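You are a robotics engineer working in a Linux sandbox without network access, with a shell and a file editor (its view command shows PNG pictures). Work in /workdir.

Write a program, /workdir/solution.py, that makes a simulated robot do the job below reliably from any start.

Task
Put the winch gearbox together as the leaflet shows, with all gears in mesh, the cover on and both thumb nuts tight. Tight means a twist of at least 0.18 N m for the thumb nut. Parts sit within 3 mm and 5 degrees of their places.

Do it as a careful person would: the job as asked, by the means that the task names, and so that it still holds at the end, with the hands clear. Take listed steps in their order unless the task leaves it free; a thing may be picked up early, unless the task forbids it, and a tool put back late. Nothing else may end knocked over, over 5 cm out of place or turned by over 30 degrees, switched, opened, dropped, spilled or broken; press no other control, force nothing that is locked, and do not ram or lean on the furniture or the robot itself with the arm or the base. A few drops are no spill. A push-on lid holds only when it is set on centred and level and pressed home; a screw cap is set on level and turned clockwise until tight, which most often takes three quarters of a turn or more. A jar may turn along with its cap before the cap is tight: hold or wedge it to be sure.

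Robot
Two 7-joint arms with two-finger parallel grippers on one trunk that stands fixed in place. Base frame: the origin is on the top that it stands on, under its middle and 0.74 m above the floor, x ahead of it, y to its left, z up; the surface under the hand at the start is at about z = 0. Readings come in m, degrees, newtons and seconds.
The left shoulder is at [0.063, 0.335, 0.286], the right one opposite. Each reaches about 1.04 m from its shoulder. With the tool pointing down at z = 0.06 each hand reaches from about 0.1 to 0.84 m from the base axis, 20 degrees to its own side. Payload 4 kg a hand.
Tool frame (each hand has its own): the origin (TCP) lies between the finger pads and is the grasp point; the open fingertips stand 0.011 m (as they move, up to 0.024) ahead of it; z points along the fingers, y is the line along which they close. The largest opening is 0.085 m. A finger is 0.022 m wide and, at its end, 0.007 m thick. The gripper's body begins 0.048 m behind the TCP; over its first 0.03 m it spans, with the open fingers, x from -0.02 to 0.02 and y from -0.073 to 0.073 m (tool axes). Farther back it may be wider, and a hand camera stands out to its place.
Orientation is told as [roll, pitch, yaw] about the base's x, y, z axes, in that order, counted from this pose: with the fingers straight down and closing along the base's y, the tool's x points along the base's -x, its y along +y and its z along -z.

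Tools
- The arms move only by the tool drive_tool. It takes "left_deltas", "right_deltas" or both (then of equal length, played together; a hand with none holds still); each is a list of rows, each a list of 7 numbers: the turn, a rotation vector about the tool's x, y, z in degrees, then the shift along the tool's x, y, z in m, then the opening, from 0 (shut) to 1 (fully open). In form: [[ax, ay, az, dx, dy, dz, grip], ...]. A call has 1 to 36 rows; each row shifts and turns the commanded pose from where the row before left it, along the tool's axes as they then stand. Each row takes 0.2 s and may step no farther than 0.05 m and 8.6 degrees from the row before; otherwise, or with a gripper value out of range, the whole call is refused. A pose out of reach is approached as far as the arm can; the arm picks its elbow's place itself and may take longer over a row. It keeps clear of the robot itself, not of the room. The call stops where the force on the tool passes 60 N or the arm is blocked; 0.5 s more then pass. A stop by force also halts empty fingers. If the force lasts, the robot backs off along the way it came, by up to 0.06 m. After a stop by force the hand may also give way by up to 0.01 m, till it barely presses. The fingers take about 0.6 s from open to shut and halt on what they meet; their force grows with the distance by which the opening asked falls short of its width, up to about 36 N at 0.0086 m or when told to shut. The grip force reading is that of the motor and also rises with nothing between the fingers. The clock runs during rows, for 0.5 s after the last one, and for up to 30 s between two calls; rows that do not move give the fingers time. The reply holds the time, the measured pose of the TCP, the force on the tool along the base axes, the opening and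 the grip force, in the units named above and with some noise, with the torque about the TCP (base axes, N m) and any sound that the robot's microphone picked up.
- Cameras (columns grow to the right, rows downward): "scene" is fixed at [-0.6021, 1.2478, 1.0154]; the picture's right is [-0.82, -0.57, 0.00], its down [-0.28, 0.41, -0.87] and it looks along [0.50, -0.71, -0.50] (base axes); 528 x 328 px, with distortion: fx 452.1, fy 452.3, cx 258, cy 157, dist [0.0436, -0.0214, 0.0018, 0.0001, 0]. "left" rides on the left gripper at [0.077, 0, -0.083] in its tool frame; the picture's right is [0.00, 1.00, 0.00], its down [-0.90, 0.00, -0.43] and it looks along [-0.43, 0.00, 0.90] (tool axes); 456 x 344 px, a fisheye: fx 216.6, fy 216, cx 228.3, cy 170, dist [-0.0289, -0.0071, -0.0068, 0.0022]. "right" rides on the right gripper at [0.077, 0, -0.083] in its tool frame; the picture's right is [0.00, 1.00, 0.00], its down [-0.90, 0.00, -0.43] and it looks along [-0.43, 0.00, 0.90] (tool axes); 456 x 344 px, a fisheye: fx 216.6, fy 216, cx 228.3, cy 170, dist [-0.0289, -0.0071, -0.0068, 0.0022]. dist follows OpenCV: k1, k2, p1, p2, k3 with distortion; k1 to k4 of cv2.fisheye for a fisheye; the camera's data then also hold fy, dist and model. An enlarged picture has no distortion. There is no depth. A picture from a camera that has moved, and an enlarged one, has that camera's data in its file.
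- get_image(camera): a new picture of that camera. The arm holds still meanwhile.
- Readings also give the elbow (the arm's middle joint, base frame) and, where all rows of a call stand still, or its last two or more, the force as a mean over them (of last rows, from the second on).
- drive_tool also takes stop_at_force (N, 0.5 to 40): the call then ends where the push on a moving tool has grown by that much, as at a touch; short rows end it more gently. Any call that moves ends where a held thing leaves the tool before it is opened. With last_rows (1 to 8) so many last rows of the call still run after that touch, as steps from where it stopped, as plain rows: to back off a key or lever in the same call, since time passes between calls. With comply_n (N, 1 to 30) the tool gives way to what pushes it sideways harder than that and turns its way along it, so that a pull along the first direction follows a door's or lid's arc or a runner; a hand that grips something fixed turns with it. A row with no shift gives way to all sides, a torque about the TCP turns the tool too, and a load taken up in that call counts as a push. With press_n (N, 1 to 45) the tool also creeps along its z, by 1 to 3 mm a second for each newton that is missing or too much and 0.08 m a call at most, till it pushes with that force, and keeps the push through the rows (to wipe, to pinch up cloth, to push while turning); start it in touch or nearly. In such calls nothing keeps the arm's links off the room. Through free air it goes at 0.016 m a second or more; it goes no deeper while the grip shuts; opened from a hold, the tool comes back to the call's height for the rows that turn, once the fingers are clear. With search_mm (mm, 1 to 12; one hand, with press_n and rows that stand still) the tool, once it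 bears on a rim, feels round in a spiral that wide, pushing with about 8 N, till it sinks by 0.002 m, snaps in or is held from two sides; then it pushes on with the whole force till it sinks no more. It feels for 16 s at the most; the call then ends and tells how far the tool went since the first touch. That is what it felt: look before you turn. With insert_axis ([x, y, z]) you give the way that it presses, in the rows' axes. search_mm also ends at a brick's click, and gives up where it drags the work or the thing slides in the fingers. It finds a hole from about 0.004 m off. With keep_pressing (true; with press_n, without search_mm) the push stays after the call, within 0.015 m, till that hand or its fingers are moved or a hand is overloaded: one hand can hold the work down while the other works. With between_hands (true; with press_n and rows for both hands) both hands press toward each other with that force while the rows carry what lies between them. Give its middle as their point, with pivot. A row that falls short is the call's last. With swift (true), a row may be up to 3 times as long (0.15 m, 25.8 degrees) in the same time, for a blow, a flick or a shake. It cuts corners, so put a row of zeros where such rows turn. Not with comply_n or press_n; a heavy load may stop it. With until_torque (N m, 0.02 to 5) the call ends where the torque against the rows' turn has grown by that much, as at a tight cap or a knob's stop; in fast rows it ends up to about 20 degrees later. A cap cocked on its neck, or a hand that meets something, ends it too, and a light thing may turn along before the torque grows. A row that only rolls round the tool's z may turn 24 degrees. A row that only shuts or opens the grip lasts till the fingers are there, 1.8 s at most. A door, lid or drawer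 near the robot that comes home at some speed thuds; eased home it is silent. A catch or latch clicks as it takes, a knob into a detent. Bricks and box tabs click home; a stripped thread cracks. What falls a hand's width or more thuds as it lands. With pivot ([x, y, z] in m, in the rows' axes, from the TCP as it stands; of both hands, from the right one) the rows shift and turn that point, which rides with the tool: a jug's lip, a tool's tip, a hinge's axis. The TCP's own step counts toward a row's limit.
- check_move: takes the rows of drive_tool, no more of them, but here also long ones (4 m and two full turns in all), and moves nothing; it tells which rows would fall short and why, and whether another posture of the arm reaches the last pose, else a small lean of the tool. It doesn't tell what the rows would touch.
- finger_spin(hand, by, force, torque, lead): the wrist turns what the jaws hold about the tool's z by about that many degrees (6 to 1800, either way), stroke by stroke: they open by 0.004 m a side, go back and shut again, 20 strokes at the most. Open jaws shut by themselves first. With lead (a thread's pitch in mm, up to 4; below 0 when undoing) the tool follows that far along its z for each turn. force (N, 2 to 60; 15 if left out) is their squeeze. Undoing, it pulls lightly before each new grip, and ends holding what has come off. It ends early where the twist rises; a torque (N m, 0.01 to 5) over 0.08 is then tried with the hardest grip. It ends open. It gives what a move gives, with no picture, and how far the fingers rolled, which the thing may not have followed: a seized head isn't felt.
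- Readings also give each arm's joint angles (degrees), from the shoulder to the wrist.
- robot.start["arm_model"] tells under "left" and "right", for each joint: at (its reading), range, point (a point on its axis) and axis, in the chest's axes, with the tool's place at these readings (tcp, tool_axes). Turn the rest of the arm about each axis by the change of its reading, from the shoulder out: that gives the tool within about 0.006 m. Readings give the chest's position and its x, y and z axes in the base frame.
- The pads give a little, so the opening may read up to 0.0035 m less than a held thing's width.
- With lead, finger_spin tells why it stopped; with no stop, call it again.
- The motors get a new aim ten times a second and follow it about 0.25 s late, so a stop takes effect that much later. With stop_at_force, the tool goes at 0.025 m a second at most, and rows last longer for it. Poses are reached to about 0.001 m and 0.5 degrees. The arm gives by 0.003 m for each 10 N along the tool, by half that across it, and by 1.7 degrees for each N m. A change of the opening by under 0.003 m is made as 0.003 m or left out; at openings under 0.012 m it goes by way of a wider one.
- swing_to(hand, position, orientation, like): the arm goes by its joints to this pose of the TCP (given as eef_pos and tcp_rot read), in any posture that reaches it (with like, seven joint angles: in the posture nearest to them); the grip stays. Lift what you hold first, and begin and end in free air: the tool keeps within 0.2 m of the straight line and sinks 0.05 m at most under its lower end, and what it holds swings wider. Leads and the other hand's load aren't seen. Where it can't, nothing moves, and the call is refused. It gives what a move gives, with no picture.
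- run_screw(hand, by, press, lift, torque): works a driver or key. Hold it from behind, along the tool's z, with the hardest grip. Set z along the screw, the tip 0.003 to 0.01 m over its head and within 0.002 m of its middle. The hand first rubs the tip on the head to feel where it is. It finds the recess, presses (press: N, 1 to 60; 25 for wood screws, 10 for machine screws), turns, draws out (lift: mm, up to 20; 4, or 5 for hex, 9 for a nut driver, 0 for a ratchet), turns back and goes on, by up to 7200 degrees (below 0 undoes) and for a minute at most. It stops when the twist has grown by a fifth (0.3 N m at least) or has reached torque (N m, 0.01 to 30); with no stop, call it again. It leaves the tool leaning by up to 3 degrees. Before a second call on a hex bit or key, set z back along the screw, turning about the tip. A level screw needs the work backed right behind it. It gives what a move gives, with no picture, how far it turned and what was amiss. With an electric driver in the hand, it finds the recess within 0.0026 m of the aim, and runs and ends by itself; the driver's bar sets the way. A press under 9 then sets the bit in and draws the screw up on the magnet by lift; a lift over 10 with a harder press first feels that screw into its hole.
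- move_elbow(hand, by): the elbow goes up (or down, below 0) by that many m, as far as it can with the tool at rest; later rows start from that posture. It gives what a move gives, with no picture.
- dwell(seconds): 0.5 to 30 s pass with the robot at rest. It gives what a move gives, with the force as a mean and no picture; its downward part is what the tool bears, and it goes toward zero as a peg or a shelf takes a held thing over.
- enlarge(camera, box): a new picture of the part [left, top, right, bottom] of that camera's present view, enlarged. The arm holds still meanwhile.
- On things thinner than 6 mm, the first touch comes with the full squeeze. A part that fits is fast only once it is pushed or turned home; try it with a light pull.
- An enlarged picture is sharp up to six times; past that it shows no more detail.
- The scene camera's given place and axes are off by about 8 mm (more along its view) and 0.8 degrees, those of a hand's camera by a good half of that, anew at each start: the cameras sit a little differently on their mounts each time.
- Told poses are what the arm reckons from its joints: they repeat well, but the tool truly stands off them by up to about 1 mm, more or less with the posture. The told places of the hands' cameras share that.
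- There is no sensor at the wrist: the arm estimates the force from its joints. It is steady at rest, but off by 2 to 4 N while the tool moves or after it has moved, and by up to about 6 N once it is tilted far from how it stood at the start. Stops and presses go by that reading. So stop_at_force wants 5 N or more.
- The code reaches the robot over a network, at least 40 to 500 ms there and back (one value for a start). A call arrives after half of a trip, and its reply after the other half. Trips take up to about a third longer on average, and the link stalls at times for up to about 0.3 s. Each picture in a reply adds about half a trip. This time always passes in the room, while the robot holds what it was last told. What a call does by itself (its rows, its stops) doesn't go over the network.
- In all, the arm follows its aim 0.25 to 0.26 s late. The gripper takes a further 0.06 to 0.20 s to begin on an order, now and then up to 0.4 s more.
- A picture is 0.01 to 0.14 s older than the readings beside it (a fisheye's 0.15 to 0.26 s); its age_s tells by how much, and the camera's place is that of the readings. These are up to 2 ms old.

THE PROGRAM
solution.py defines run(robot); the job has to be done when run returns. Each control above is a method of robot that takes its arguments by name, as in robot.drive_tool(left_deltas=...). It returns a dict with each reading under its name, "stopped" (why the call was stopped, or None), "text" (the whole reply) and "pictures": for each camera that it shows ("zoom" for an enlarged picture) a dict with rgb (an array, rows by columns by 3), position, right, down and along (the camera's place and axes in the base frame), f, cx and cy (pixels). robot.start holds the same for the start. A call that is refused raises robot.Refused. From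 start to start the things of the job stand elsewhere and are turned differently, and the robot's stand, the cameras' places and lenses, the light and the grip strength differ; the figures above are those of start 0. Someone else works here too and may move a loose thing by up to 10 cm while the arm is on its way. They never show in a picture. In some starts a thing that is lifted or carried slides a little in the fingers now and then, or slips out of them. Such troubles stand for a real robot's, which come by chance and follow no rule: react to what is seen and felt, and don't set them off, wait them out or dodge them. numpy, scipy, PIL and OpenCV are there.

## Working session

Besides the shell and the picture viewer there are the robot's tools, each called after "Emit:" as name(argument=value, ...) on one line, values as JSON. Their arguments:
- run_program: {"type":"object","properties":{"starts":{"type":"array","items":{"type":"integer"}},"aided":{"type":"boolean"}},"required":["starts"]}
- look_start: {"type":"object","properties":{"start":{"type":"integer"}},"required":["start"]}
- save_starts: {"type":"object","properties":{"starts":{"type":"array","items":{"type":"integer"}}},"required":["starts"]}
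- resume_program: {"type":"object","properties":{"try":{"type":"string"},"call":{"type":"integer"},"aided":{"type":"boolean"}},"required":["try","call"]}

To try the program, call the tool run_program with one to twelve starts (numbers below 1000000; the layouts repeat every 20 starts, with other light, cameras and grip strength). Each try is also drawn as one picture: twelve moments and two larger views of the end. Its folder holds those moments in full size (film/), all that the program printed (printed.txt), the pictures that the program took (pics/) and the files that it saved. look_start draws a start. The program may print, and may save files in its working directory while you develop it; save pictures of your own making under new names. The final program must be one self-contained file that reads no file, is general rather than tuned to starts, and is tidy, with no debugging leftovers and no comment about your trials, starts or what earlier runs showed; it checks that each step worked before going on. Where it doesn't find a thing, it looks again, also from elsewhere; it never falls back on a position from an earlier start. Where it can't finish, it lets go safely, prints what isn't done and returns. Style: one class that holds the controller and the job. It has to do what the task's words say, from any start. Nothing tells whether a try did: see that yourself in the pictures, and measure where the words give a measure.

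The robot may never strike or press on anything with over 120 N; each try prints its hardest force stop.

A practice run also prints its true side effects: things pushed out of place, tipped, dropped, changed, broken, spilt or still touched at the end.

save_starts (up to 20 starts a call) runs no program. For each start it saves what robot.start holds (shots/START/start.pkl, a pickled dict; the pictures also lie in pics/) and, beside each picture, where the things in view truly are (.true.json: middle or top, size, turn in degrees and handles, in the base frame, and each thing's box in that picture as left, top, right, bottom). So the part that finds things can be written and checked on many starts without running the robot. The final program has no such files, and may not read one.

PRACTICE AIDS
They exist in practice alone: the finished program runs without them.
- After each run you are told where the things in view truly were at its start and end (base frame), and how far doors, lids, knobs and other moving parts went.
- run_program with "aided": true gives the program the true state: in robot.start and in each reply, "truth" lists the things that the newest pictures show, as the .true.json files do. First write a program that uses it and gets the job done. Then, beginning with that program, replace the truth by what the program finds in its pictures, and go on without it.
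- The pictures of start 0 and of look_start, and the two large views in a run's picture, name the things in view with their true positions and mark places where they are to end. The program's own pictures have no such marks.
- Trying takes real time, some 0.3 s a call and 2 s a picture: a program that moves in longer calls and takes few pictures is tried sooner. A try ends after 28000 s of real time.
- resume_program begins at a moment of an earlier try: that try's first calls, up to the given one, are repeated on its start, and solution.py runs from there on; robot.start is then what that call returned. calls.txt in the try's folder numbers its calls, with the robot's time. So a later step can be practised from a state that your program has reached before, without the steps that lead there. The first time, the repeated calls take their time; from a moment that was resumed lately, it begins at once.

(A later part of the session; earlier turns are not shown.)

```bash
cd /workdir; sed -n 430,860p src/main.py
```

```text
        """The pose in the case of a part that sits in its seat, seen from up to three sides."""
        shape, views = self.shapes[seat.kind], []
        for swing in (None, -45 * DEG, 45 * DEG):
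            place = carry(self.case, seat.place)
            if swing or np.linalg.norm(self.tool(hand)[:3, 3] - place) > 0.15:
                self.look_over(hand, place, swing or 0, 0.17)
            if not self.check_case(hand, seat, 0.01):
                continue
            views.append(self.look(hand, carry(self.case, seat.place + shape.middle), shape.radius + 0.012))
            views[-1].blockers.append((self.case, self.shapes['case'].solids))
            guesses = self.turned(seat.kind, self.case @ pose(seat.place))
            at, score = self.best(seat.kind, guesses, views, (2 * MM, 8 * MM), [2 * MM] * 3 + [2 * DEG] * 2 + [5 * DEG])
            at = np.linalg.inv(self.case) @ at
            off = at[:3, 3] - seat.place
            askew = seat.kind == 'cover' and abs(wrap(heading(at) - np.pi / 2, np.pi)) > 3 * DEG
            placed = np.linalg.norm(off[:2]) < 2.5 * MM and off[2] < 3 * MM and tilt(at) < 5 * DEG and not askew
            if placed and score > 0.55 - 0.05 * len(views):
                return at
        return None

    def set_down(self):
        """Stand the held part on a free patch of the board, as upright as the arm can."""
        hand, taken = self.hold.hand, []
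        for _ in range(4):
            gap = self.hold.grip[1] + 0.012
            plan = self.choose(hand, self.standings(gap, taken))
            if not plan:
                break
            arrived = self.travel(hand, pose(0.035 * UP) @ plan.tool)
            if not self.in_hand():
                self.survey()
                return
            if arrived:
                at = self.tool(hand) @ self.hold.at
                goal = pose((BOARD + plan.drop - self.lowest(self.hold.kind, at)) * UP) @ self.tool(hand)
                self.move(hand, goal, stride=2 * MM, stop_at_force=8)
                if self.tool(hand)[2, 3] - goal[2, 3] < 5 * MM:
                    at = self.tool(hand) @ self.hold.at
                    self.loose.append(loose_part(self.hold.kind, at, 1.0, sure=True))
                    self.let_go(hand, gap)
                    return
                taken.append(at[:3, 3])
                self.rise(hand)
        raise RuntimeError('there is no free place to set a part down')

    def tighten(self, seat):
        """Spin a thumb nut down its stud, until it is tight on the cover."""
        place = carry(self.case, seat.place)
        hand = min(SIDE, key=lambda hand: abs(np.linalg.norm(place[:2] - self.shoulder[hand][:2]) - 0.43))
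        _, width, low, _ = self.shapes['nut'].grips[0]
        gap, tight = width + 9 * MM, False
        self.use(hand)
        for _ in range(6):
            at = self.inspect(hand, seat)
            if at is None:
                self.survey()
                continue
            play = np.clip(at[2, 3] - seat.place[2] + 6 * MM, 0, 6 * MM)
            if tight and play < 2.5 * MM:
                return
            place = carry(self.case, at[:3, 3]) + (low + 2.5 * MM + TIP) * UP
            start = pointing_down(place, self.bearing(hand, pose(place)) + 120 * DEG)
            self.grip[hand] = gap / OPENING
            self.travel(hand, pose(0.02 * UP) @ start)
            self.move(hand, start, stride=2.5 * MM, stop_at_force=8)
            if self.tool(hand)[2, 3] - place[2] < 3 * MM:
                for _ in range(round(1.5 * play / LEAD)):
                    start = self.stroke(hand, start, gap, width - 3 * MM)
                tight = self.twist_home(hand) and self.press_round(hand, start)
            self.let_go(hand, gap)
        raise RuntimeError(f'the {seat.name} did not come tight')

    def stroke(self, hand, start, wide, shut):
        """Give the nut two thirds of a turn in a light grip, and turn back; where the next stroke starts."""
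        self.fingers(hand, shut)
        self.drive(hand, [[0, 0, 24, 0, 0, LEAD / 15]] * 10, until_torque=0.5)
        turned = (heading(start @ FLIP) - heading(self.tool(hand) @ FLIP) + 0.5) % (2 * np.pi) - 0.5
        self.grip[hand] = wide / OPENING
        self.drive(hand, [[0] * 6] + [[0, 0, -turned / DEG / 11, 0, 0, 0]] * 11)
        start = pose(-LEAD * turned / (2 * np.pi) * UP) @ start
        if np.linalg.norm((self.tool(hand) - start)[:3, 3]) > 0.7 * MM:
            self.move(hand, start)
        return start

    def twist_home(self, hand):
        """Turn the nut on in the hardest grip; whether it has twice withstood the twist that is asked."""
        withstood = 0
        for _ in range(9):
            self.now = self.robot.finger_spin(hand=hand, by=90, force=60, lead=LEAD / MM, torque=0.2)
            withstood += 'rose to the torque' in (self.now['stopped'] or '')
            if withstood == 2:
                return True
        return False

    def press_round(self, hand, start):
        """Turn the nut with the shut fingertips pressed on its top, which bites better than a weak grip."""
        self.move(hand, pose(0.013 * UP) @ start)
        self.fingers(hand, 0)
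        turned = self.drive(hand, [[0] * 6] * 8 + [[0, 0, 6, 0, 0, 0]] * 12, press_n=40)
        pressed = self.now[hand + '_wrist_force'][2] > 30
        self.drive(hand, [[0, 0, 0, 0, 0, -5 * MM]] * 5)
        return turned and pressed

    def clear_hands(self):
        try:
            if self.hold:
                self.set_down()
        except (RuntimeError, self.robot.Refused):
            self.move(self.hold.hand, pose(-0.3 * UP) @ self.tool(self.hold.hand), stride=4 * MM, stop_at_force=6)
            self.let_go(self.hold.hand, self.hold.grip[1] + 0.012)
        for hand in SIDE:
            self.park(hand)

    # ---------------------------------------------------------------- finding things

    def overviews(self):
        """Both halves of the bench from above, each time from a slightly different place."""
        spread = 0.26 + 0.05 * np.sin(2.0 * self.surveys)
        self.surveys += 1
        for hand in SIDE:
            self.park(hand)
        return [self.overview(hand, SIDE[hand] * spread) for hand in SIDE]

    def overview(self, hand, y):
        self.travel(hand, pointing_down((0.31, y, 0.45), 0))
        tiles = [self.picture(hand, (x, y + aside, 0), 0.145)
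                 for aside in (-0.1, 0.1, -0.3, 0.3) for x in (0.17, 0.42)]
        self.park(hand)
        return self.mosaic(hand, tiles, y)

    def survey(self):
        views = self.overviews()
        self.find_case(views)
        self.take_stock(views)

    def find_case(self, views):
        if self.case is None:
            guesses = self.turned('case', np.eye(4))
        else:
            guesses = [spin(heading(self.case) + angle * DEG) for angle in range(-60, 61, 4)]
        found = [self.best('case', [pose((*spot[:2], BOARD)) @ guess for guess in guesses], [view], 0.02, LEVEL)
                 for view in views for spot in self.circles(view, 0.068, 0.045)]
        at, score = max(found, key=lambda one: one[1])
        if score > 0.35:
            self.case = at
        return score > 0.35

    def check_case(self, hand, seat, span):
        """Measure the case past the part that is on its way to a seat; whether it is still about there."""
        views = [self.look(hand, carry(self.case, 0.03 * UP), 0.12)]
        if self.hold and seat.kind == 'nut':
            views.append(self.look(hand, carry(self.case, seat.place), 0.022))
        part = self.tool(hand) @ self.hold.at if self.hold else self.case @ pose(seat.place, np.pi / 2 * UP)
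        for view in views:
            view.blockers.append((part, self.shapes[seat.kind].solids))
        at, score = self.best('case', [self.case @ spin(a * DEG) for a in (-3, 0, 3)], views, span, LEVEL)
        if score > 0.42:
            self.case = at
        return score > 0.42

    def calibrate(self, hand):
        """Fit the camera's seat on its mount to views of the case from several sides."""
        self.use(hand)
        middle, views = carry(self.case, 0.03 * UP), []
        for swing, z, out in ((-70, 0.22, 0), (0, 0.17, -0.03), (70, 0.22, 0), (60, 0.28, 0.11)):
            self.look_over(hand, middle, SIDE[hand] * swing * DEG, z, out)
            views.append(self.look(hand, middle, 0.125))
        guesses = [self.case @ spin(angle * DEG) for angle in (-3, 0, 3, 177, 180, 183)]
        slack = [5 * MM] * 3 + [DEG, DEG, 3 * DEG]
        alone = [self.best('case', guesses, [view], (0.025, 0.015), slack)[0] for view in views]
        at = pose((*alone[1][:2, 3], BOARD), heading(alone[1]) * UP)
        alone = [one @ spin(np.pi * (one[:3, 0] @ at[:3, 0] < 0)) for one in alone]
        matches = [self.match('case', one, view, MM) for one, view in zip(alone, views)]
        slack = [0.02, 0.02, 0, 0, 0, 2 * DEG, 5 * MM, 5 * MM, 8 * MM] + [0.6 * DEG] * 3
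        for reach in (0.02, 0.005, 0.002):
            at = self.adjust(at, views, matches, reach, slack, np.zeros(12))
        at = self.fit('case', at, views, slack)
        if min(self.score('case', at, [view]) for view in views) < 0.5:
            self.mount[hand] = np.eye(4)
            return False
        self.case = at
        return True

    def find_board(self, views):
        guesses = [pose(-BOARD * UP) @ self.case @ spin(angle * DEG) for angle in range(-8, 9)]
        self.board, score = self.best('board', guesses, views, 0.15, LEVEL)
        return score > 0.3

    def take_stock(self, views):
        """List the loose parts, and map what else stands on the bench."""
        wanted = [seat.kind for seat in self.seats if seat.at is None]
        self.loose = []
        for seat in self.seats:
            if seat.at is None and seat.kind not in SMALL:
                self.list_large(seat, views)
        large = [('case', self.case)] + [(part.kind, part.at) for part in self.loose]
        self.bare = np.any([self.bare_floor(view) for view in views], 0)
        for kind, at in large:
            self.claim(kind, at)
        apart, on_top = [], []
        for view in views:
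            for spot in self.tangles(view) + self.circles(view, 0.0137, 0.025):
                alone = sample(np.float32(self.bare), self.cells(spot + polar(0.033, around(24)))[None]).mean()
                if min(self.distance(kind, local(at, [spot]))[0] for kind, at in large) < 0.012:
                    on_top.append((view, spot, 0.045, 0.33))
                elif alone > 0.55:
                    floor = BOARD * (self.distance('board', local(self.board, [spot - UP]))[0] < 0)
                    apart.append((view, spot, floor, alone))
        self.list_small(apart, SMALL)
        clear = [part.kind for part in self.loose if part.score > 0.33]
        self.list_small(on_top, [kind for kind in SMALL if clear.count(kind) < wanted.count(kind)])

    def list_large(self, seat, views):
        """Add the ring gear or the cover to the loose parts, from the bench or else from on the case."""
        found = [self.recognise(seat.kind, [view], spot, (0,), (0.012, 0.012))
                 for view in views for spot in self.circles(view, 0.0617, 0.025)]
        if max(score for _, score in found) < 0.65:
            middle = carry(self.case, seat.place + self.shapes[seat.kind].middle)
            found += [self.recognise(seat.kind, views, middle + rise * UP, (0, 12, 24), 0.05)
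                      for rise in np.arange(4) * 0.012]
        at, score = max(found, key=lambda one: one[1])
        if score > 0.3:
            self.loose.append(loose_part(seat.kind, at, score))

    def list_small(self, spots, kinds):
        """Add what the spots most look like to the loose parts; only the planets are of brass."""
        found = []
        for view, spot, floor, trust in spots:
            rings = spot + polar(np.arange(1, 31, 2)[:, None] * MM, around(36))
            colours = sample(view.image, self.project(view, rings)[0])
            dark = colours[:8].mean(2).min() < np.median(colours[-2:]) - 0.6
            brass = (colours[3:8, :, 0] - colours[3:8, :, 2]).mean() > 0.2
            for kind in kinds:
                if dark and (kind == 'planet') == brass:
                    point = self.on_plane(view, self.project(view, spot)[0], floor + self.shapes[kind].middle[2])
                    at, score = self.recognise(kind, [view], point, (0, 28), 0.012, MM)
                    found.append(loose_part(kind, at, score * (0.8 if brass else trust), atop=floor > BOARD))
        for part in sorted(found, key=lambda part: -part.score):
            known = [other.at for other in self.loose if other.kind in SMALL]
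            known += [self.case @ seat.at for seat in self.seats if seat.at is not None and seat.kind in SMALL]
            if part.score > 0.15 and all(np.linalg.norm((part.at - at)[:2, 3]) > 0.02 for at in known):
                self.loose.append(part)

    def bare_floor(self, view):
        """Which cells of the bench show the colour of the mat or, on the board, that of the board."""
        pixels, _ = self.project(view, self.grid)
        colour = cv2.blur(sample(view.image, pixels), (2, 2))
        seen = colour.min(2) > 2.9
        shade = colour.mean(2)
        tint = colour - shade[..., None]
        out = self.distance('board', local(self.board, self.grid.reshape(-1, 3) - UP)).reshape(seen.shape)
        bare = np.zeros_like(seen)
        for swatch, where in (((out > 0.02) & (out < 0.1), out > -0.012), (out < -0.01, out < 0.015)):
            if (swatch & seen).any():
                off = np.linalg.norm(tint - np.median(tint[swatch & seen], 0), axis=2)
                bare |= where & seen & (off < 0.1) & (np.abs(shade - np.median(shade[swatch & seen])) < 0.8)
        return bare

    def claim(self, kind, at):
        """Strike a known thing from the map, and work out how far each cell lies from the rest."""
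        points = local(at, (self.grid + (at[2, 3] + 0.01) * UP).reshape(-1, 3))
        self.bare |= self.distance(kind, points).reshape(self.bare.shape) < (0.02 if kind == 'case' else 0.011)
        clutter = cv2.morphologyEx(np.uint8(~self.bare), cv2.MORPH_OPEN, disc(2))
        outside, inside = (cv2.distanceTransform(mask, cv2.DIST_L2, 3) for mask in (1 - clutter, clutter))
        self.room = (outside - inside) * 3 * MM

    def circles(self, view, radius, z):
        """Where a view from above shows circles of about that radius."""
        field = cv2.GaussianBlur(cv2.pyrDown(view.field), (0, 0), 1.2)
        size = radius * view.f / (self.camera(view)[2, 3] - z) / 2
        kernel = np.zeros((2 * round(size) + 3,) * 2 + (2,), np.float32)
        rim = polar(1, around(200))[:, :2]
        kernel[tuple(np.round(size * rim[:, ::-1] + len(kernel) // 2).astype(int).T)] = doubled(rim)
        strength = sum(cv2.filter2D(field[..., k], -1, kernel[..., k], borderType=cv2.BORDER_CONSTANT) for k in (0, 1))
        return self.peaks(view, strength, 3, 25, 0.4 * strength.max(), z)

    def tangles(self, view):
        """Where a view from above shows a small knot of edges in all directions."""
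        field = cv2.pyrDown(view.field)
        spread = cv2.GaussianBlur(np.linalg.norm(field, axis=2), (0, 0), 6.5)
        strength = spread - np.linalg.norm(cv2.GaussianBlur(field, (0, 0), 6.5), axis=2)
        strength[strength < cv2.dilate(strength, disc(6))] = 0
        return self.peaks(view, strength, 60, 15, np.median(spread) + 0.15, 0.02)

    def peaks(self, view, strength, count, spacing, least, z):
        spots = []
        for _ in range(count):
            _, value, _, pixel = cv2.minMaxLoc(strength)
            if value > least:
                cv2.circle(strength, pixel, spacing, -1, -1)
                spots.append(self.on_plane(view, 2 * np.array(pixel), z))
        return spots

    def examine(self, hand, part):
        """Look at a loose part from two sides, to learn what it is and how it lies."""
        middle, views = carry(part.at, self.shapes[part.kind].middle), []
        for side in (-1, 1):
            self.look_over(hand, middle, side * 50 * DEG, 0.23, 0.02)
            views.append(self.look(hand, middle, self.shapes[part.kind].radius + 0.03))
        kind, at, score = part.kind, part.at, 0.0
        trials = [(kind, (0, 7, 14, 21)), (kind, TILTS[2:4])]
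        if kind in SMALL:
            trials = [(kind, TILTS[:3]), *product(SMALL, (TILTS[:7], TILTS[7:]))]
        for k, (other, tilts) in enumerate(trials):
            if k == 1 and score > 0.72:
                break
            found, better = self.recognise(other, views, middle, tilts, (0.018, 0.018))
            if better > score and self.plausible(other, found):
                kind, at, score = other, found, better
        if score < (0.55 if kind == 'nut' else 0.45):
            self.forget(part)
            return False
        if tilt(at) < 5 * DEG:
            z = min((0, BOARD), key=lambda z: abs(z - at[2, 3]))
            if abs(z - at[2, 3]) < 3 * MM:
                at = self.fit(kind, pose((*at[:2, 3], z), heading(at) * UP), views, LEVEL)
        part.kind, part.at, part.score, part.sure = kind, at, score, True
        self.claim(kind, at)
        return True

    def plausible(self, kind, at):
        """Whether a loose part can lie like that: on the bench or on the work, and not in a taken seat."""
        inside = -self.distance('board', local(self.board, [at[:3, 3] - UP]))[0]
        floor = BOARD * (inside > self.shapes[kind].radius)
        taken = any(np.linalg.norm(carry(self.case, seat.place) - at[:3, 3]) < 6 * MM
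                    for seat in self.seats if seat.at is not None)
        return floor - 3.5 * MM < self.lowest(kind, at) < (0.11 if inside > 0 else BOARD + 5 * MM) and not taken

    def forget(self, part):
        self.loose = [other for other in self.loose if other is not part]

    def holding(self):
        """Whether the fingers are still kept apart by the part."""
        if self.hold and not -5 * MM < self.now[self.hold.hand + '_finger_gap'] - self.hold.grip[1] < 3 * MM:
            self.hold = None
        return bool(self.hold)

    def in_hand(self):
        """Measure how the part sits in the fingers; whether it is still there."""
        if not self.holding():
            return False
        hold, shape = self.hold, self.shapes[self.hold.kind]
        tool = self.tool(hold.hand)
        at = tool @ hold.at
        views = [self.look(hold.hand, carry(at, shape.middle), shape.radius + 0.01)]
        views += [self.look(hold.hand, carry(at, (x, y, top)), 0.022) for x, y, *_, top in shape.solids if x]
        pads = tool @ pose((TIP - 5 * MM) * UP)
        slack = [4 * MM, MM, 2 * MM, 2 * DEG, 5 * DEG, 5 * DEG]

        def swung(about, angles):
            return [pads @ pose(turn=np.multiply(about, angle * DEG)) @ np.linalg.inv(pads) @ at for angle in angles]

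        sags = swung((1, 0, 0), (-8, -4, 0, 4, 8) if hold.kind == 'ring' else [0])
        found, score = self.best(hold.kind, sags, views, 3 * MM, slack, pads)
        if score < 0.45:
            guesses = [guess for one in swung((0, 1, 0), range(-40, 41, 10)) for guess in self.turned(hold.kind, one)]
            other, better = self.best(hold.kind, guesses, views, (0.01, 0.008), slack, pads)
            found, score = (other, better) if better > score + 0.1 else (found, score)
        if not self.holding():
            return False
        if score > 0.35:
            hold.at = np.linalg.inv(tool) @ found
        return True

    def held_square(self):
        """Whether the part is held by its proper grip, along the fingers."""
        proper = self.hold.grip[1] == self.shapes[self.hold.kind].grips[0][1]
        return proper and tilt(FLIP @ self.hold.at) < 15 * DEG

    # ---------------------------------------------------------------- pictures

    @staticmethod
    def told(picture):
        u, _, vt = np.linalg.svd(np.stack([picture['right'], picture['down'], picture['along']], 1))
        return pose(picture['position'], u @ vt)

    def picture(self, hand, middle, radius):
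        """An enlarged picture of a round patch."""
        lens, camera = self.lens[hand], self.tool(hand) @ self.fixing[hand] @ self.mount[hand]
        rays = unit(local(camera, middle + polar(radius, around(16))))
        angle = np.arccos(rays[:, 2:])
        bent = angle * np.polyval([*lens['dist'][::-1], 1], np.minimum(angle, 1.3) ** 2)
        pixels = unit(rays[:, :2]) * bent * [lens['f'], lens['fy']] + [lens['cx'], lens['cy']]
        size = np.array(lens['rgb'].shape[1::-1])
        low = np.clip(pixels.min(0), 0, size - 24)
        high = np.clip(pixels.max(0), low + 24, size)
        self.now = {**self.now, **self.robot.enlarge(camera=hand, box=[int(edge) for edge in (*low, *high)])}
        return self.now['pictures']['zoom']

    def look(self, hand, middle, radius):
        picture = self.picture(hand, middle, radius)
        view = self.view(hand, self.told(picture), np.log(picture['rgb'].astype(np.float32) + 20),
                         picture['f'], (picture['cx'], picture['cy']))
        half = self.now[hand + '_finger_gap'] / 2
        fingers = [(x, side * (half + out), 0, radius, -0.08, z) for side in (-1, 1) for x in (-0.007, 0, 0.007)
                   for out, radius, z in ((0.004, 0.0055, TIP), (0.012, 0.009, -0.005), (0.022, 0.013, -0.025))]
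        view.blockers.append((self.tool(hand), np.array(fingers)))
        return view

    def look_over(self, hand, point, swing, z, out=0.0):
        """Bring the camera over a point, on the side that lies so far round from straight out."""
        azimuth = self.bearing(hand, pose(point)) + swing
        place = np.array([*point[:2], z]) + polar(out, azimuth)
        place[0] = max(place[0], 0.2)
        tools = [pointing_down(place + rise * UP, azimuth) for rise in np.arange(0, 0.2, 0.02)]
        clear = [tool for tool in tools if self.clear_aloft(hand, tool)]
        self.travel(hand, (clear or tools[-1:])[0])

    def mosaic(self, hand, tiles, y, size=0.7 * MM):
        """Join enlarged pictures taken from one place into a view straight down."""
        told = self.told(tiles[0])
        down = pointing_down(told[:3, 3], -np.pi / 2)
        f, centre = told[2, 3] / size, np.array([y + 0.43 - told[1, 3], 0.58 - told[0, 3]]) / size
        extent = (round(0.86 / size), round(0.55 / size))
        total = np.zeros((*extent[::-1], 4), np.float32)
        for tile in tiles:
            lens = np.array([[tile['f'], 0, tile['cx']], [0, tile['f'], tile['cy']], [0, 0, 1]])
            warp = (np.array([[f, 0, centre[0]], [0, f, centre[1]], [0, 0, 1]])
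                    @ down[:3, :3].T @ self.told(tile)[:3, :3] @ np.linalg.inv(lens))
            fades = [np.minimum(np.arange(n), np.arange(n)[::-1]).clip(0, 40) / 40 for n in tile['rgb'].shape[:2]]
            weight = np.outer(*fades)[..., None].astype(np.float32) ** 2
            image = np.log(tile['rgb'].astype(np.float32) + 20)
            patch = cv2.warpPerspective(np.dstack([image * weight, weight]), warp, extent)
            shared = (patch[::4, ::4, 3] > 0.1) & (total[::4, ::4, 3] > 0.1)
            if shared.any():
                old, new = total[::4, ::4][shared], patch[::4, ::4][shared]
                patch[..., :3] += np.median(old[:, :3] / old[:, 3:] - new[:, :3] / new[:, 3:], 0) * patch[..., 3:]
            total += patch
        view = self.view(hand, told, total[..., :3] / (total[..., 3:] + 1e-9), f, centre)
        view.swivel = np.linalg.inv(told) @ down
        rim = cv2.dilate(np.uint8(total[..., 3] < 1e-4), disc(5)) > 0
```

```bash
cd /workdir; sed -n 860,1300p src/main.py
```

```text
        rim = cv2.dilate(np.uint8(total[..., 3] < 1e-4), disc(5)) > 0
        view.field[rim] = view.tensor[rim] = 0
        return view

    @staticmethod
    def view(hand, told, image, f, centre):
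        """A picture, in logarithms of its colours, with the strength and direction of its edges."""
        xx = yy = xy = 0
        for channel in cv2.split(image):
            soft = cv2.GaussianBlur(channel, (0, 0), 0.8)
            gx, gy = cv2.Sobel(soft, cv2.CV_32F, 1, 0), cv2.Sobel(soft, cv2.CV_32F, 0, 1)
            xx, yy, xy = xx + gx * gx, yy + gy * gy, xy + gx * gy
        grain = max(8 * float(np.median((xx + yy)[::3, ::3])), 0.02)
        return Record(hand=hand, told=told, swivel=np.eye(4), f=f, centre=np.array(centre, float), image=image,
                      grain=grain, tensor=cv2.merge([xx, 2 * xy, yy]), blockers=[], coarse={},
                      field=cv2.merge([xx - yy, 2 * xy]) / (xx + yy + grain)[..., None])

    def camera(self, view):
        return view.told @ self.mount[view.hand] @ view.swivel

    def project(self, view, points):
        seen = local(self.camera(view), points)
        return view.centre + view.f * seen[..., :2] / seen[..., 2:], seen[..., 2]

    @staticmethod
    def rays(view, pixels):
        """The lines of sight of pixels, in the axes of the camera on its mount."""
        flat = (pixels - view.centre) / view.f
        return np.concatenate([flat, np.ones_like(flat[..., :1])], -1) @ view.swivel[:3, :3].T

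    def on_plane(self, view, pixel, z):
        camera = view.told @ self.mount[view.hand]
        ray = camera[:3, :3] @ self.rays(view, pixel)
        return camera[:3, 3] + ray * (z - camera[2, 3]) / ray[2]

    # ---------------------------------------------------------------- fitting shapes to pictures

    @staticmethod
    def hidden(points, eye, solids, inset=0.4 * MM):
        """Which points have one of the tubes between them and the eye."""
        x, y, inner, outer, bottom, top = solids.T[:, :, None]
        dx, dy, dz = (eye - points).T
        a, b = ((z - points[:, 2]) / (dz + 1e-9) for z in (bottom + inset, top - inset))
        first, last = np.maximum(np.minimum(a, b), 0), np.minimum(np.maximum(a, b), 1)
        ox, oy = points[:, 0] - x, points[:, 1] - y
        nearest = np.clip(-(ox * dx + oy * dy) / (dx * dx + dy * dy + 1e-12), first, last)
        least, one, two = ((ox + t * dx) ** 2 + (oy + t * dy) ** 2 for t in (nearest, first, last))
        through = (np.maximum(one, two) < (inner + inset) ** 2) & (inner > 0)
        return ((first < last) & (least < (outer - inset) ** 2) & ~through).any(0)

    def edges(self, kind, at, view, blocked=True):
        """A shape's edges as a view would show them: points, pixels, normals and depths."""
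        shape, eye = self.shapes[kind], self.camera(view)[:3, 3]
        seen_from = local(at, eye)
        points, tangents = [shape.points], [shape.tangents]
        for x, y, _, radius, bottom, top in shape.walls:
            dx, dy = seen_from[0] - x, seen_from[1] - y
            if np.hypot(dx, dy) > radius + 0.15 * abs(seen_from[2]):
                angles = np.arctan2(dy, dx) + np.array([[-1], [1]]) * np.arccos(radius / np.hypot(dx, dy))
                outline = polar(radius, angles, np.arange(bottom + shape.step / 2, top, shape.step)).reshape(-1, 3)
                points.append(outline + [x, y, 0])
                tangents.append(np.broadcast_to(UP, outline.shape))
        points, tangents = np.vstack(points), np.vstack(tangents)
        keep = ~self.hidden(points, seen_from, shape.solids)
        points, placed = points[keep], carry(at, points[keep])
        pixels, depth = self.project(view, placed)
        along = self.project(view, carry(at, points + tangents[keep] * MM))[0] - pixels
        keep = ((depth > 0.02) & (pixels > 3).all(1) & (pixels < np.array(view.field.shape[1::-1]) - 4).all(1)
                & (np.linalg.norm(along, axis=1) * depth / view.f > 0.3 * MM))
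        for frame, solids in view.blockers if blocked else ():
            keep &= ~self.hidden(local(frame, placed), local(frame, eye), solids)
        return points[keep], pixels[keep], unit(along[keep])[:, ::-1] * [1, -1], depth[keep]

    def score(self, kind, at, views):
        """How well the pictures' edges run along those of a shape, from 0 to 1."""
        total, count = 0.0, 0.1 * len(self.shapes[kind].points) * len(views)
        seen = 0
        for view in views:
            _, pixels, normals, _ = self.edges(kind, at, view)
            if len(pixels):
                total += (sample(view.field, pixels[None])[0] * doubled(normals)).sum()
                seen += len(pixels)
        return float(total / max(seen, count))

    def match(self, kind, at, view, reach):
        """For points on a shape's edges, the planes of sight through the nearest edges in a view."""
        points, pixels, normals, depth = self.edges(kind, at, view)
        if len(points) == 0:
            return points, points, depth, depth
        size = np.median(depth) / view.f
        span = max(reach / size, 1.5)
        steps = np.arange(-int(span) - 2, int(span) + 3)
        xx, xy, yy = sample(view.tensor, pixels[:, None] + normals[:, None] * steps[:, None]).transpose(2, 0, 1)
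        nx, ny = normals.T[:, :, None]
        across = np.maximum(xx * nx * nx + xy * nx * ny + yy * ny * ny, 0)
        slope = np.sqrt(across)
        clean = np.maximum(2 * across - xx - yy, 0) / (xx + yy + view.grain)
        before, here, after = slope[:, :-2], slope[:, 1:-1], slope[:, 2:]
        weight = clean[:, 1:-1] * (here >= before) * (here > after)
        pick = np.arange(len(points)), (weight * np.sqrt(here) * np.exp(-(steps[1:-1] / span) ** 2)).argmax(1)
        between = 0.5 * (before - after)[pick] / ((before - 2 * here + after)[pick] - 1e-9)
        found = pixels + normals * (steps[1:-1][pick[1]] + between.clip(-0.5, 0.5))[:, None]
        planes = unit(np.cross(self.rays(view, found), self.rays(view, found + normals[:, ::-1] * [1, -1])))
        return points, planes, weight[pick], np.full(len(points), max(size, 0.2 * MM))

    def adjust(self, at, views, matches, reach, slack, moved, pivot=None):
        """One robust step of a pose toward its matches; a slack of twelve moves the mount too."""
        slack = np.pad(slack, (0, 12 - len(slack)))
        pivot = pose(at[:3, 3]) if pivot is None else pivot
        rows, errors = [], []
        for view, (points, planes, _, _) in zip(views, matches):
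            camera = view.told @ self.mount[view.hand]
            seen, about = local(camera, carry(at, points)), local(pivot, carry(at, points))
            normals = planes @ camera[:3, :3].T @ pivot[:3, :3]
            rows.append(np.hstack([normals, np.cross(about, normals), -planes, np.cross(planes, seen)]))
            errors.append((planes * seen).sum(1))
        rows, errors = np.vstack(rows) * slack, np.concatenate(errors)
        weights, sizes = (np.concatenate([match[k] for match in matches]) for k in (2, 3))
        step = np.zeros(12)
        for _ in range(4):
            misfit = (errors + rows @ step) / np.maximum(0.4 * reach, 0.6 * sizes)
            weighted = rows.T * (0.3 * weights / (1 + misfit ** 2) / sizes ** 2)
            step = -np.linalg.solve(weighted @ rows + np.eye(12), weighted @ errors + moved)
        moved += step
        step *= slack
        self.mount[views[0].hand] = self.mount[views[0].hand] @ pose(step[6:9], step[9:])
        return pivot @ pose(step[:3], step[3:6]) @ np.linalg.inv(pivot) @ at

    def fit(self, kind, at, views, slack, pivot=None):
        moved = np.zeros(12)
        for reach in np.geomspace(1.6 * self.shapes[kind].step, 0.5 * MM, 6):
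            matches = [self.match(kind, at, view, reach) for view in views]
            at = self.adjust(at, views, matches, reach, slack, moved, pivot)
        return at

    def search(self, kind, guesses, views, span, keep):
        """The best of some guesses near one place, each slid about by a span (level, upright)."""
        step, middle = self.shapes[kind].step, carry(guesses[0], self.shapes[kind].middle)
        wide, high = (np.arange(-count, count + 1) * step for count in np.round(np.append(span, 0)[:2] / step / [1, 2]))
        shifts = np.stack(np.meshgrid(wide, wide, 2 * high, indexing='ij'), -1).reshape(len(wide), -1, 3)
        totals, counts = np.zeros((len(guesses), *shifts.shape[:2])), np.ones(len(guesses))
        for view in views:
            centre, depth = self.project(view, middle)
            zoom = min(round(max(depth, 0.05) / view.f / step, 2), 1.0)
            if zoom not in view.coarse:
                small = cv2.resize(view.field, None, fx=zoom, fy=zoom, interpolation=cv2.INTER_AREA)
                view.coarse[zoom] = cv2.GaussianBlur(small, (0, 0), 0.6)
            slides = (self.project(view, middle + shifts)[0] - centre) * zoom
            half = min(int(np.abs(slides).max()) + 1, 50)
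            padded = np.pad(view.coarse[zoom], ((half, half + 1), (half, half + 1), (0, 0)))
            windows = np.lib.stride_tricks.sliding_window_view(padded, (2 * half + 1, 2 * half + 1, 2))[:, :, 0]
            for k, at in enumerate(guesses):
                _, pixels, normals, _ = self.edges(kind, at, view, blocked=len(guesses) < 10)
                x, y = ((pixels + 0.5) * zoom).astype(int).T
                agreement = (windows[y, x].reshape(len(x), (2 * half + 1) ** 2, 2) @ doubled(normals)[:, :, None]).sum(0)
                totals[k] += sample(agreement.reshape(2 * half + 1, -1), slides + half)
                counts[k] += len(x)
        totals = totals.reshape(len(guesses), -1)
        order = np.argsort(-totals.max(1) / np.sqrt(counts))[:keep]
        return [pose(shifts.reshape(-1, 3)[totals[k].argmax()]) @ guesses[k] for k in order]

    def best(self, kind, guesses, views, span, slack, pivot=None):
        """The pose that fits best, starting from some guesses, with its score."""
        fits = [self.fit(kind, at, views, slack, pivot) for at in self.search(kind, guesses, views, span, 4)]
        return max(((at, self.score(kind, at, views)) for at in fits), key=lambda one: one[1])

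    def turned(self, kind, at):
        """A pose in all turns about its axis that look different."""
        shape = self.shapes[kind]
        return [at @ spin(angle / max(shape.teeth, 1)) for angle in around(shape.phases)]

    def recognise(self, kind, views, point, tilts, span, depth=4 * MM):
        """The best pose of a part whose middle is near a point, with its score."""
        shape = self.shapes[kind]
        guesses = [pose(point, polar(angle * DEG, toward)) @ pose(-shape.middle) for angle in tilts
                   for toward in around(max(1, round(24 * np.sin(angle * DEG))))]
        if shape.teeth:
            guesses = self.search(kind, guesses, views, span, 8 if kind in SMALL else 4)
            guesses, span = [guess for at in guesses for guess in self.turned(kind, at)], 2 * shape.step
        return self.best(kind, guesses, views, span, [4 * MM, 4 * MM, depth] + [10 * DEG] * 3)

    # ---------------------------------------------------------------- planning

    def distance(self, kind, points):
        """About how far points, in a shape's own frame, lie outside it."""
        shape = self.shapes[kind]
        gaps = (np.abs(points * [1, 1, 0]) + points * UP - shape.slab).max(1) if shape.slab is not None else np.inf
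        for x, y, inner, outer, bottom, top in shape.solids:
            radius = np.hypot(points[:, 0] - x, points[:, 1] - y)
            bore = inner - radius if inner > 0.01 else -1
            gaps = np.minimum(gaps, np.maximum(np.maximum(radius - outer, bore),
                                               np.maximum(points[:, 2] - top, bottom - points[:, 2])))
        return gaps

    def lowest(self, kind, at):
        return carry(at, self.shapes[kind].points)[:, 2].min()

    def cells(self, points):
        return (points[:, 1::-1] - self.grid[0, 0, 1::-1]) / (3 * MM)

    def clutter_gap(self, points):
        """How far points keep from the other things on the bench, taken as the taller the broader."""
        room = sample(self.room, self.cells(points).clip(0, np.array(self.room.shape[::-1]) - 1)[None])[0]
        height = np.clip(0.065 + 3 * (-room - 0.03), 0.065, 0.28)
        return np.maximum(room, points[:, 2] - height).min()

    @staticmethod
    def hull(gap):
        """Points on the outside of the gripper and its camera, in the tool's frame."""
        pads = [(x, side * (gap / 2 + out), z) for x in np.linspace(-0.011, 0.011, 5) for side in (-1, 1)
                for z, thick in ((TIP, 0.007), (0.016, 0.0075), (0.008, 0.0085), (-0.004, 0.013), (-0.015, 0.02))
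                for out in (0, thick)]
        links = product((-0.014, 0, 0.014), (-gap / 2 - 0.03, gap / 2 + 0.03), [-0.03])
        body = product((-0.02, 0.02), np.linspace(-0.073, 0.073, 11), (-0.048, -0.078))
        camera = product(np.linspace(0.045, 0.105, 6), np.linspace(-0.025, 0.025, 5), (-0.068, -0.11))
        wrist = product((-0.085, 0.085), (-0.045, 0.045), (-0.15, -0.2))
        return np.array([*pads, *links, *body, *camera, *wrist])

    def arm(self, hand, tools):
        """The way from the shoulder to the wrist."""
        return tools[..., :3, 3] - WRIST * tools[..., :3, 2] - self.shoulder[hand]

    def bearing(self, hand, tools):
        x, y, _ = self.arm(hand, tools).T
        return np.arctan2(y, x)

    def wind(self, hand, tools):
        """How far the wrist is turned from having its camera point away from the shoulder."""
        return wrap(heading(tools @ FLIP) - self.bearing(hand, tools))

    def strain(self, hand, tools):
        """How awkward poses are for an arm; infinite where they are plainly out of reach."""
        arm, wind, leaning = self.arm(hand, tools), np.abs(self.wind(hand, tools)), tilt(tools @ FLIP)
        reach, mast, other = (np.linalg.norm(way, axis=-1) for way in (
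            arm, (arm + self.shoulder[hand])[..., :2], self.arm(OTHER[hand], tools)[..., :2]))
        squeeze = np.minimum(mast - 0.15, other - 0.2)
        cost = ((wind / (110 * DEG)) ** 2 + (leaning / (35 * DEG)) ** 2 + np.maximum(0.28 - reach, 0) / 0.03
                + np.maximum(reach - 0.5, 0) / 0.2 + np.maximum(0.04 - squeeze, 0) / 0.04)
        within = (reach > 0.255) & (reach < 0.71) & (squeeze > 0) & (wind < 165 * DEG) & (leaning < 51 * DEG)
        return np.where(within, cost, np.inf)

    def costs(self, hand, options):
        tools = np.reshape([option.tool for option in options], (-1, 4, 4))
        return self.strain(hand, tools) + [option.cost for option in options]

    def crowding(self, tool, gap, part):
        """A cost for how near the gripper comes to things; the part to be taken may be close."""
        points = carry(tool, self.hull(gap))
        things = [('case', self.case), ('board', self.board)]
        things += [(other.kind, other.at) for other in self.loose
                   if other is not part and other.score > 0.33 and np.linalg.norm((other.at - tool)[:3, 3]) < 0.25]
        gaps = np.array([self.distance(kind, local(at, points)).min() for kind, at in things])
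        own = self.distance(part.kind, local(part.at, points)).min() if part else 1
        firm = np.append(gaps, [points[:, 2].min(), own])
        loose = np.append(gaps, max(self.clutter_gap(points), -0.01))
        return 20 * np.maximum(1.5 - firm / MM, 0).sum() + 3 * (np.maximum(1 - loose / 0.008, 0) ** 2).sum()

    def choose(self, hand, options, part=None):
        """The cheapest option that keeps clear of things and that the arm can reach."""
        queue = [(cost, k, False) for k, cost in enumerate(self.costs(hand, options))]
        heapq.heapify(queue)
        refused = []
        while queue and queue[0][0] < 60 and len(refused) < 20:
            cost, k, weighed = heapq.heappop(queue)
            tool = options[k].tool
            if not weighed:
                heapq.heappush(queue, (cost + self.crowding(tool, options[k].gap, part), k, True))
            elif not any(np.abs(tool - other).max() < 0.1 for other in refused):
                if self.reachable(hand, tool):
                    return options[k]
                refused.append(tool)
        return None

    def grasps(self, part):
        """Ways to take a part; one that is not along its axis costs setting it down again."""
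        shape, options, azimuths = self.shapes[part.kind], [], around(36)
        turns = part.at @ np.array([spin(azimuth) for azimuth in azimuths])
        ears = 3 * np.cos(azimuths) ** 2 * (part.kind == 'cover')
        for grip, angle in product(shape.grips, np.arange(-14, 15) * 10 * DEG):
            offset, width, low, high = grip
            turn = pose((0, offset, (low + high) / 2), (0, angle, 0)) @ FLIP
            possible = tilt(turns @ turn @ FLIP) < 51 * DEG
            square = width == shape.grips[0][1] and abs(angle) < 11 * DEG
            cost = abs(angle) / (10 * DEG) if square else 4 + 2 * (angle / (60 * DEG)) ** 2 + (angle > 35 * DEG)
            contact = np.outer(np.linspace(-0.5, 0.5, 9) * (high - low), turn[2, :3])
            shifts = product(np.array([0] if square else [0, -4, 4, -8, 8]) * MM,
                             (high - low) / 2 - np.array([2.5, 4, 0.5]) * MM)
            for k, (aside, depth) in enumerate(shifts if possible.any() else ()):
                x, _, z = (contact - [aside, 0, depth]).T
                slight = max(0.65 - ((np.abs(x) < 9.5 * MM) & (z < -0.5 * MM)).mean(), 0)
                tools = turns[possible] @ turn @ pose((aside, 0, depth - TIP))
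                options += [Record(cost=cost + 0.1 * k + 4 * slight + extra, grip=grip, gap=width + 0.015, tool=tool)
                            for tool, extra in zip(tools, ears[possible])]
        return options

    def effort(self, hand, part, seat):
        """Roughly how hard it is for this arm to take a part and bring it to its seat."""
        over = pointing_down(carry(self.case, seat.place) + 0.04 * UP, 0)
        take = self.costs(hand, self.grasps(part)).min(initial=20)
        return take + min(self.strain(hand, over), 3) - 2 * SIDE[hand] * part.at[1, 3]

    def standings(self, gap, taken):
        """Ways to set the held part down on the board, clear of the other things."""
        hand, kind = self.hold.hand, self.hold.kind
        spots = carry(self.board, [(x, y, BOARD + 0.01) for x in np.arange(-0.12, 0.121, 0.02)
                                   for y in np.arange(-0.36, 0.361, 0.02)])
        radius = self.shapes[kind].radius
        free = np.minimum(-self.distance('board', local(self.board, spots - UP)) + 0.01,
                          sample(self.room, self.cells(spots)[None])[0])
        for thing, at in [('case', self.case)] + [(part.kind, part.at) for part in self.loose]:
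            free = np.minimum(free, self.distance(thing, local(at, spots)))
        for spot in taken:
            free = np.minimum(free, np.linalg.norm(spots - spot, axis=1) - 0.05)
        reach = np.linalg.norm(spots[:, :2] - self.shoulder[hand][:2], axis=1)
        costs = (np.maximum(radius + 0.04 - free, 0) / 0.01 + np.maximum(np.abs(reach - 0.42) - 0.12, 0) / 0.02
                 + np.linalg.norm(spots[:, :2] - self.tool(hand)[:2, 3], axis=1) / 0.2)
        options, hull = [], self.hull(gap)
        for k, azimuth, limit in product([k for k in np.argsort(costs)[:16] if free[k] > radius + 0.005],
                                         around(12), np.array([50, 43, 36, 30]) * DEG):
            tool = spin(azimuth) @ np.linalg.inv(self.hold.at)
            rest = max(tilt(tool @ FLIP) - limit, 0)
            tool = pose(turn=-unit(lean(tool @ FLIP)) * rest) @ tool
            at = tool @ self.hold.at
            bottom = self.lowest(kind, at)
            drop = max(bottom + 2 * MM - carry(tool, hull)[:, 2].min(), 0)
            middle = carry(at, self.shapes[kind].middle)
            place = [*(spots[k] - middle)[:2], BOARD + drop - bottom]
            options.append(Record(cost=costs[k] + rest / (8 * DEG) + drop / (2 * MM), gap=gap, drop=drop,
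                                  tool=pose(place) @ tool))
        return options

    # ---------------------------------------------------------------- moving

    def tool(self, hand):
        roll, pitch, yaw = np.radians(self.now[hand + '_tcp_rot'])
        return (pose(self.now[hand + '_eef_pos'], yaw * UP) @ pose(turn=(0, pitch, 0))
                @ pose(turn=(roll, 0, 0)) @ spin(np.pi) @ FLIP)

    def drive(self, hand, rows, **guard):
        """Play rows with the present opening; whether they ran to their end."""
        for first in range(0, len(rows), 36):
            deltas = [[*map(float, row), float(self.grip[hand])] for row in rows[first:first + 36]]
            self.now = self.robot.drive_tool(**{hand + '_deltas': deltas}, **guard)
            if self.now['stopped']:
                return False
        return True

    def between(self, hand, start, goal, stride, turn):
        """Poses on a straight way, with the wrist turning the way that does not wind it up."""
        swing = (self.wind(hand, goal) - self.wind(hand, start)
                 + wrap(self.bearing(hand, goal) - self.bearing(hand, start)))
        shift, leaning = goal[:3, 3] - start[:3, 3], lean(goal @ FLIP) - lean(start @ FLIP)
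        count = int(max(np.linalg.norm(shift) / stride, (abs(swing) + np.linalg.norm(leaning)) / turn)) + 1
        return [pointing_down(start[:3, 3] + t * shift, heading(start @ FLIP) + t * swing, lean(start @ FLIP) + t * leaning)
                for t in np.arange(1, count + 1) / count]

    def rows(self, hand, stations, stride, turn=8 * DEG, rest=1):
        rows, last = [], self.tool(hand)
        for station in stations:
            for tool in self.between(hand, last, station, stride, turn):
                step, last = np.linalg.inv(last) @ tool, tool
                rows.append([*cv2.Rodrigues(step[:3, :3])[0].ravel() / DEG, *step[:3, 3]])
            rows += [[0] * 6] * rest
        return rows

    def move(self, hand, *stations, stride=0.035, **guard):
        return self.drive(hand, self.rows(hand, stations, stride) + [[0] * 6], **guard)

    def clear_aloft(self, hand, tool):
        return (np.linalg.norm(self.arm(hand, tool)) > 0.255
                and self.clutter_gap(carry(tool, self.hull(self.grip[hand] * OPENING))) > 0.02)

    def route(self, hand, goal):
        """Stations up, across and down to a goal, no higher than the things and the arm call for."""
        for height in np.arange(CARRY, 0.36, 0.04):
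            up, over = (pose(max(height - tool[2, 3], 0) * UP) @ tool for tool in (self.tool(hand), goal))
            if all(self.clear_aloft(hand, tool) for tool in self.between(hand, up, over, 0.04, 25 * DEG)[:-1]):
                break
        return [station for station, end in ((up, self.tool(hand)), (over, goal)) if station[2, 3] > end[2, 3]] + [goal]

    def reachable(self, hand, goal):
        rows = self.rows(hand, self.route(hand, goal @ pose(-0.045 * UP)) + [goal], 0.08, 30 * DEG, 0)
        reply = self.robot.check_move(**{hand + '_deltas': [[*map(float, row), 1.0] for row in rows[:36]]})
        return not any('fall short' in key for key in reply)

    def travel(self, hand, goal):
        """Go to a pose in free air; whether the tool got there."""
        for _ in range(2):
            if not self.move(hand, *self.route(hand, goal)) and self.hold:
                return False
            if np.abs(self.tool(hand) - goal)[:3].max(0) @ [0.05, 0.05, 0.05, 1] < 0.006:
                return True
        return False

    def rise(self, hand, back=0.0):
        """Go up to the carrying height, first drawing the fingers back by so much."""
        clear = self.tool(hand) @ pose(-back * UP)
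        self.move(hand, clear, pose(max(CARRY - clear[2, 3], 0) * UP) @ clear, stride=0.012)

    def fingers(self, hand, gap):
        self.grip[hand] = min(gap / OPENING, 1.0)
        self.drive(hand, [[0] * 6])

    def let_go(self, hand, gap):
        self.fingers(hand, gap)
        self.hold = None
        self.rise(hand, 0.022)

    def unwind(self, hand):
        """Lift the tool a little and turn the wrist's last joint to the middle of its range."""
        model = self.robot.start['arm_model'][hand]
        turn = -self.now[hand + '_joint angles'][6] * np.sign(np.dot(model['axis'][6], model['tool_axes'][2]))
        self.drive(hand, [[0, 0, 0, 0, 0, -0.025]] * 2 + [[0, 0, turn / 10, 0, 0, 0]] * 10 + [[0] * 6])

    def park(self, hand):
        """Bring an arm to its side of the bench, and there into its plain posture."""
        rest = pointing_down((0.33, SIDE[hand] * 0.53, 0.33), 0)
        if np.linalg.norm(self.tool(hand)[:3, 3] - rest[:3, 3]) > 0.02:
            self.travel(hand, rest)
        if np.abs(np.subtract(self.now[hand + '_joint angles'], POSTURE)).max() > 35:
            with suppress(self.robot.Refused):
                self.now = self.robot.swing_to(hand=hand, position=rest[:3, 3].tolist(),
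                                               orientation=[0, 0, 180], like=POSTURE)

    def use(self, hand):
        """Clear the bench for one arm, and untwist that arm if it has wound itself up."""
        self.park(OTHER[hand])
        if not self.hold and abs(self.now[hand + '_joint angles'][2]) > 80:
            self.park(hand)


def run(robot):
    GearboxFitter(robot).work()
```

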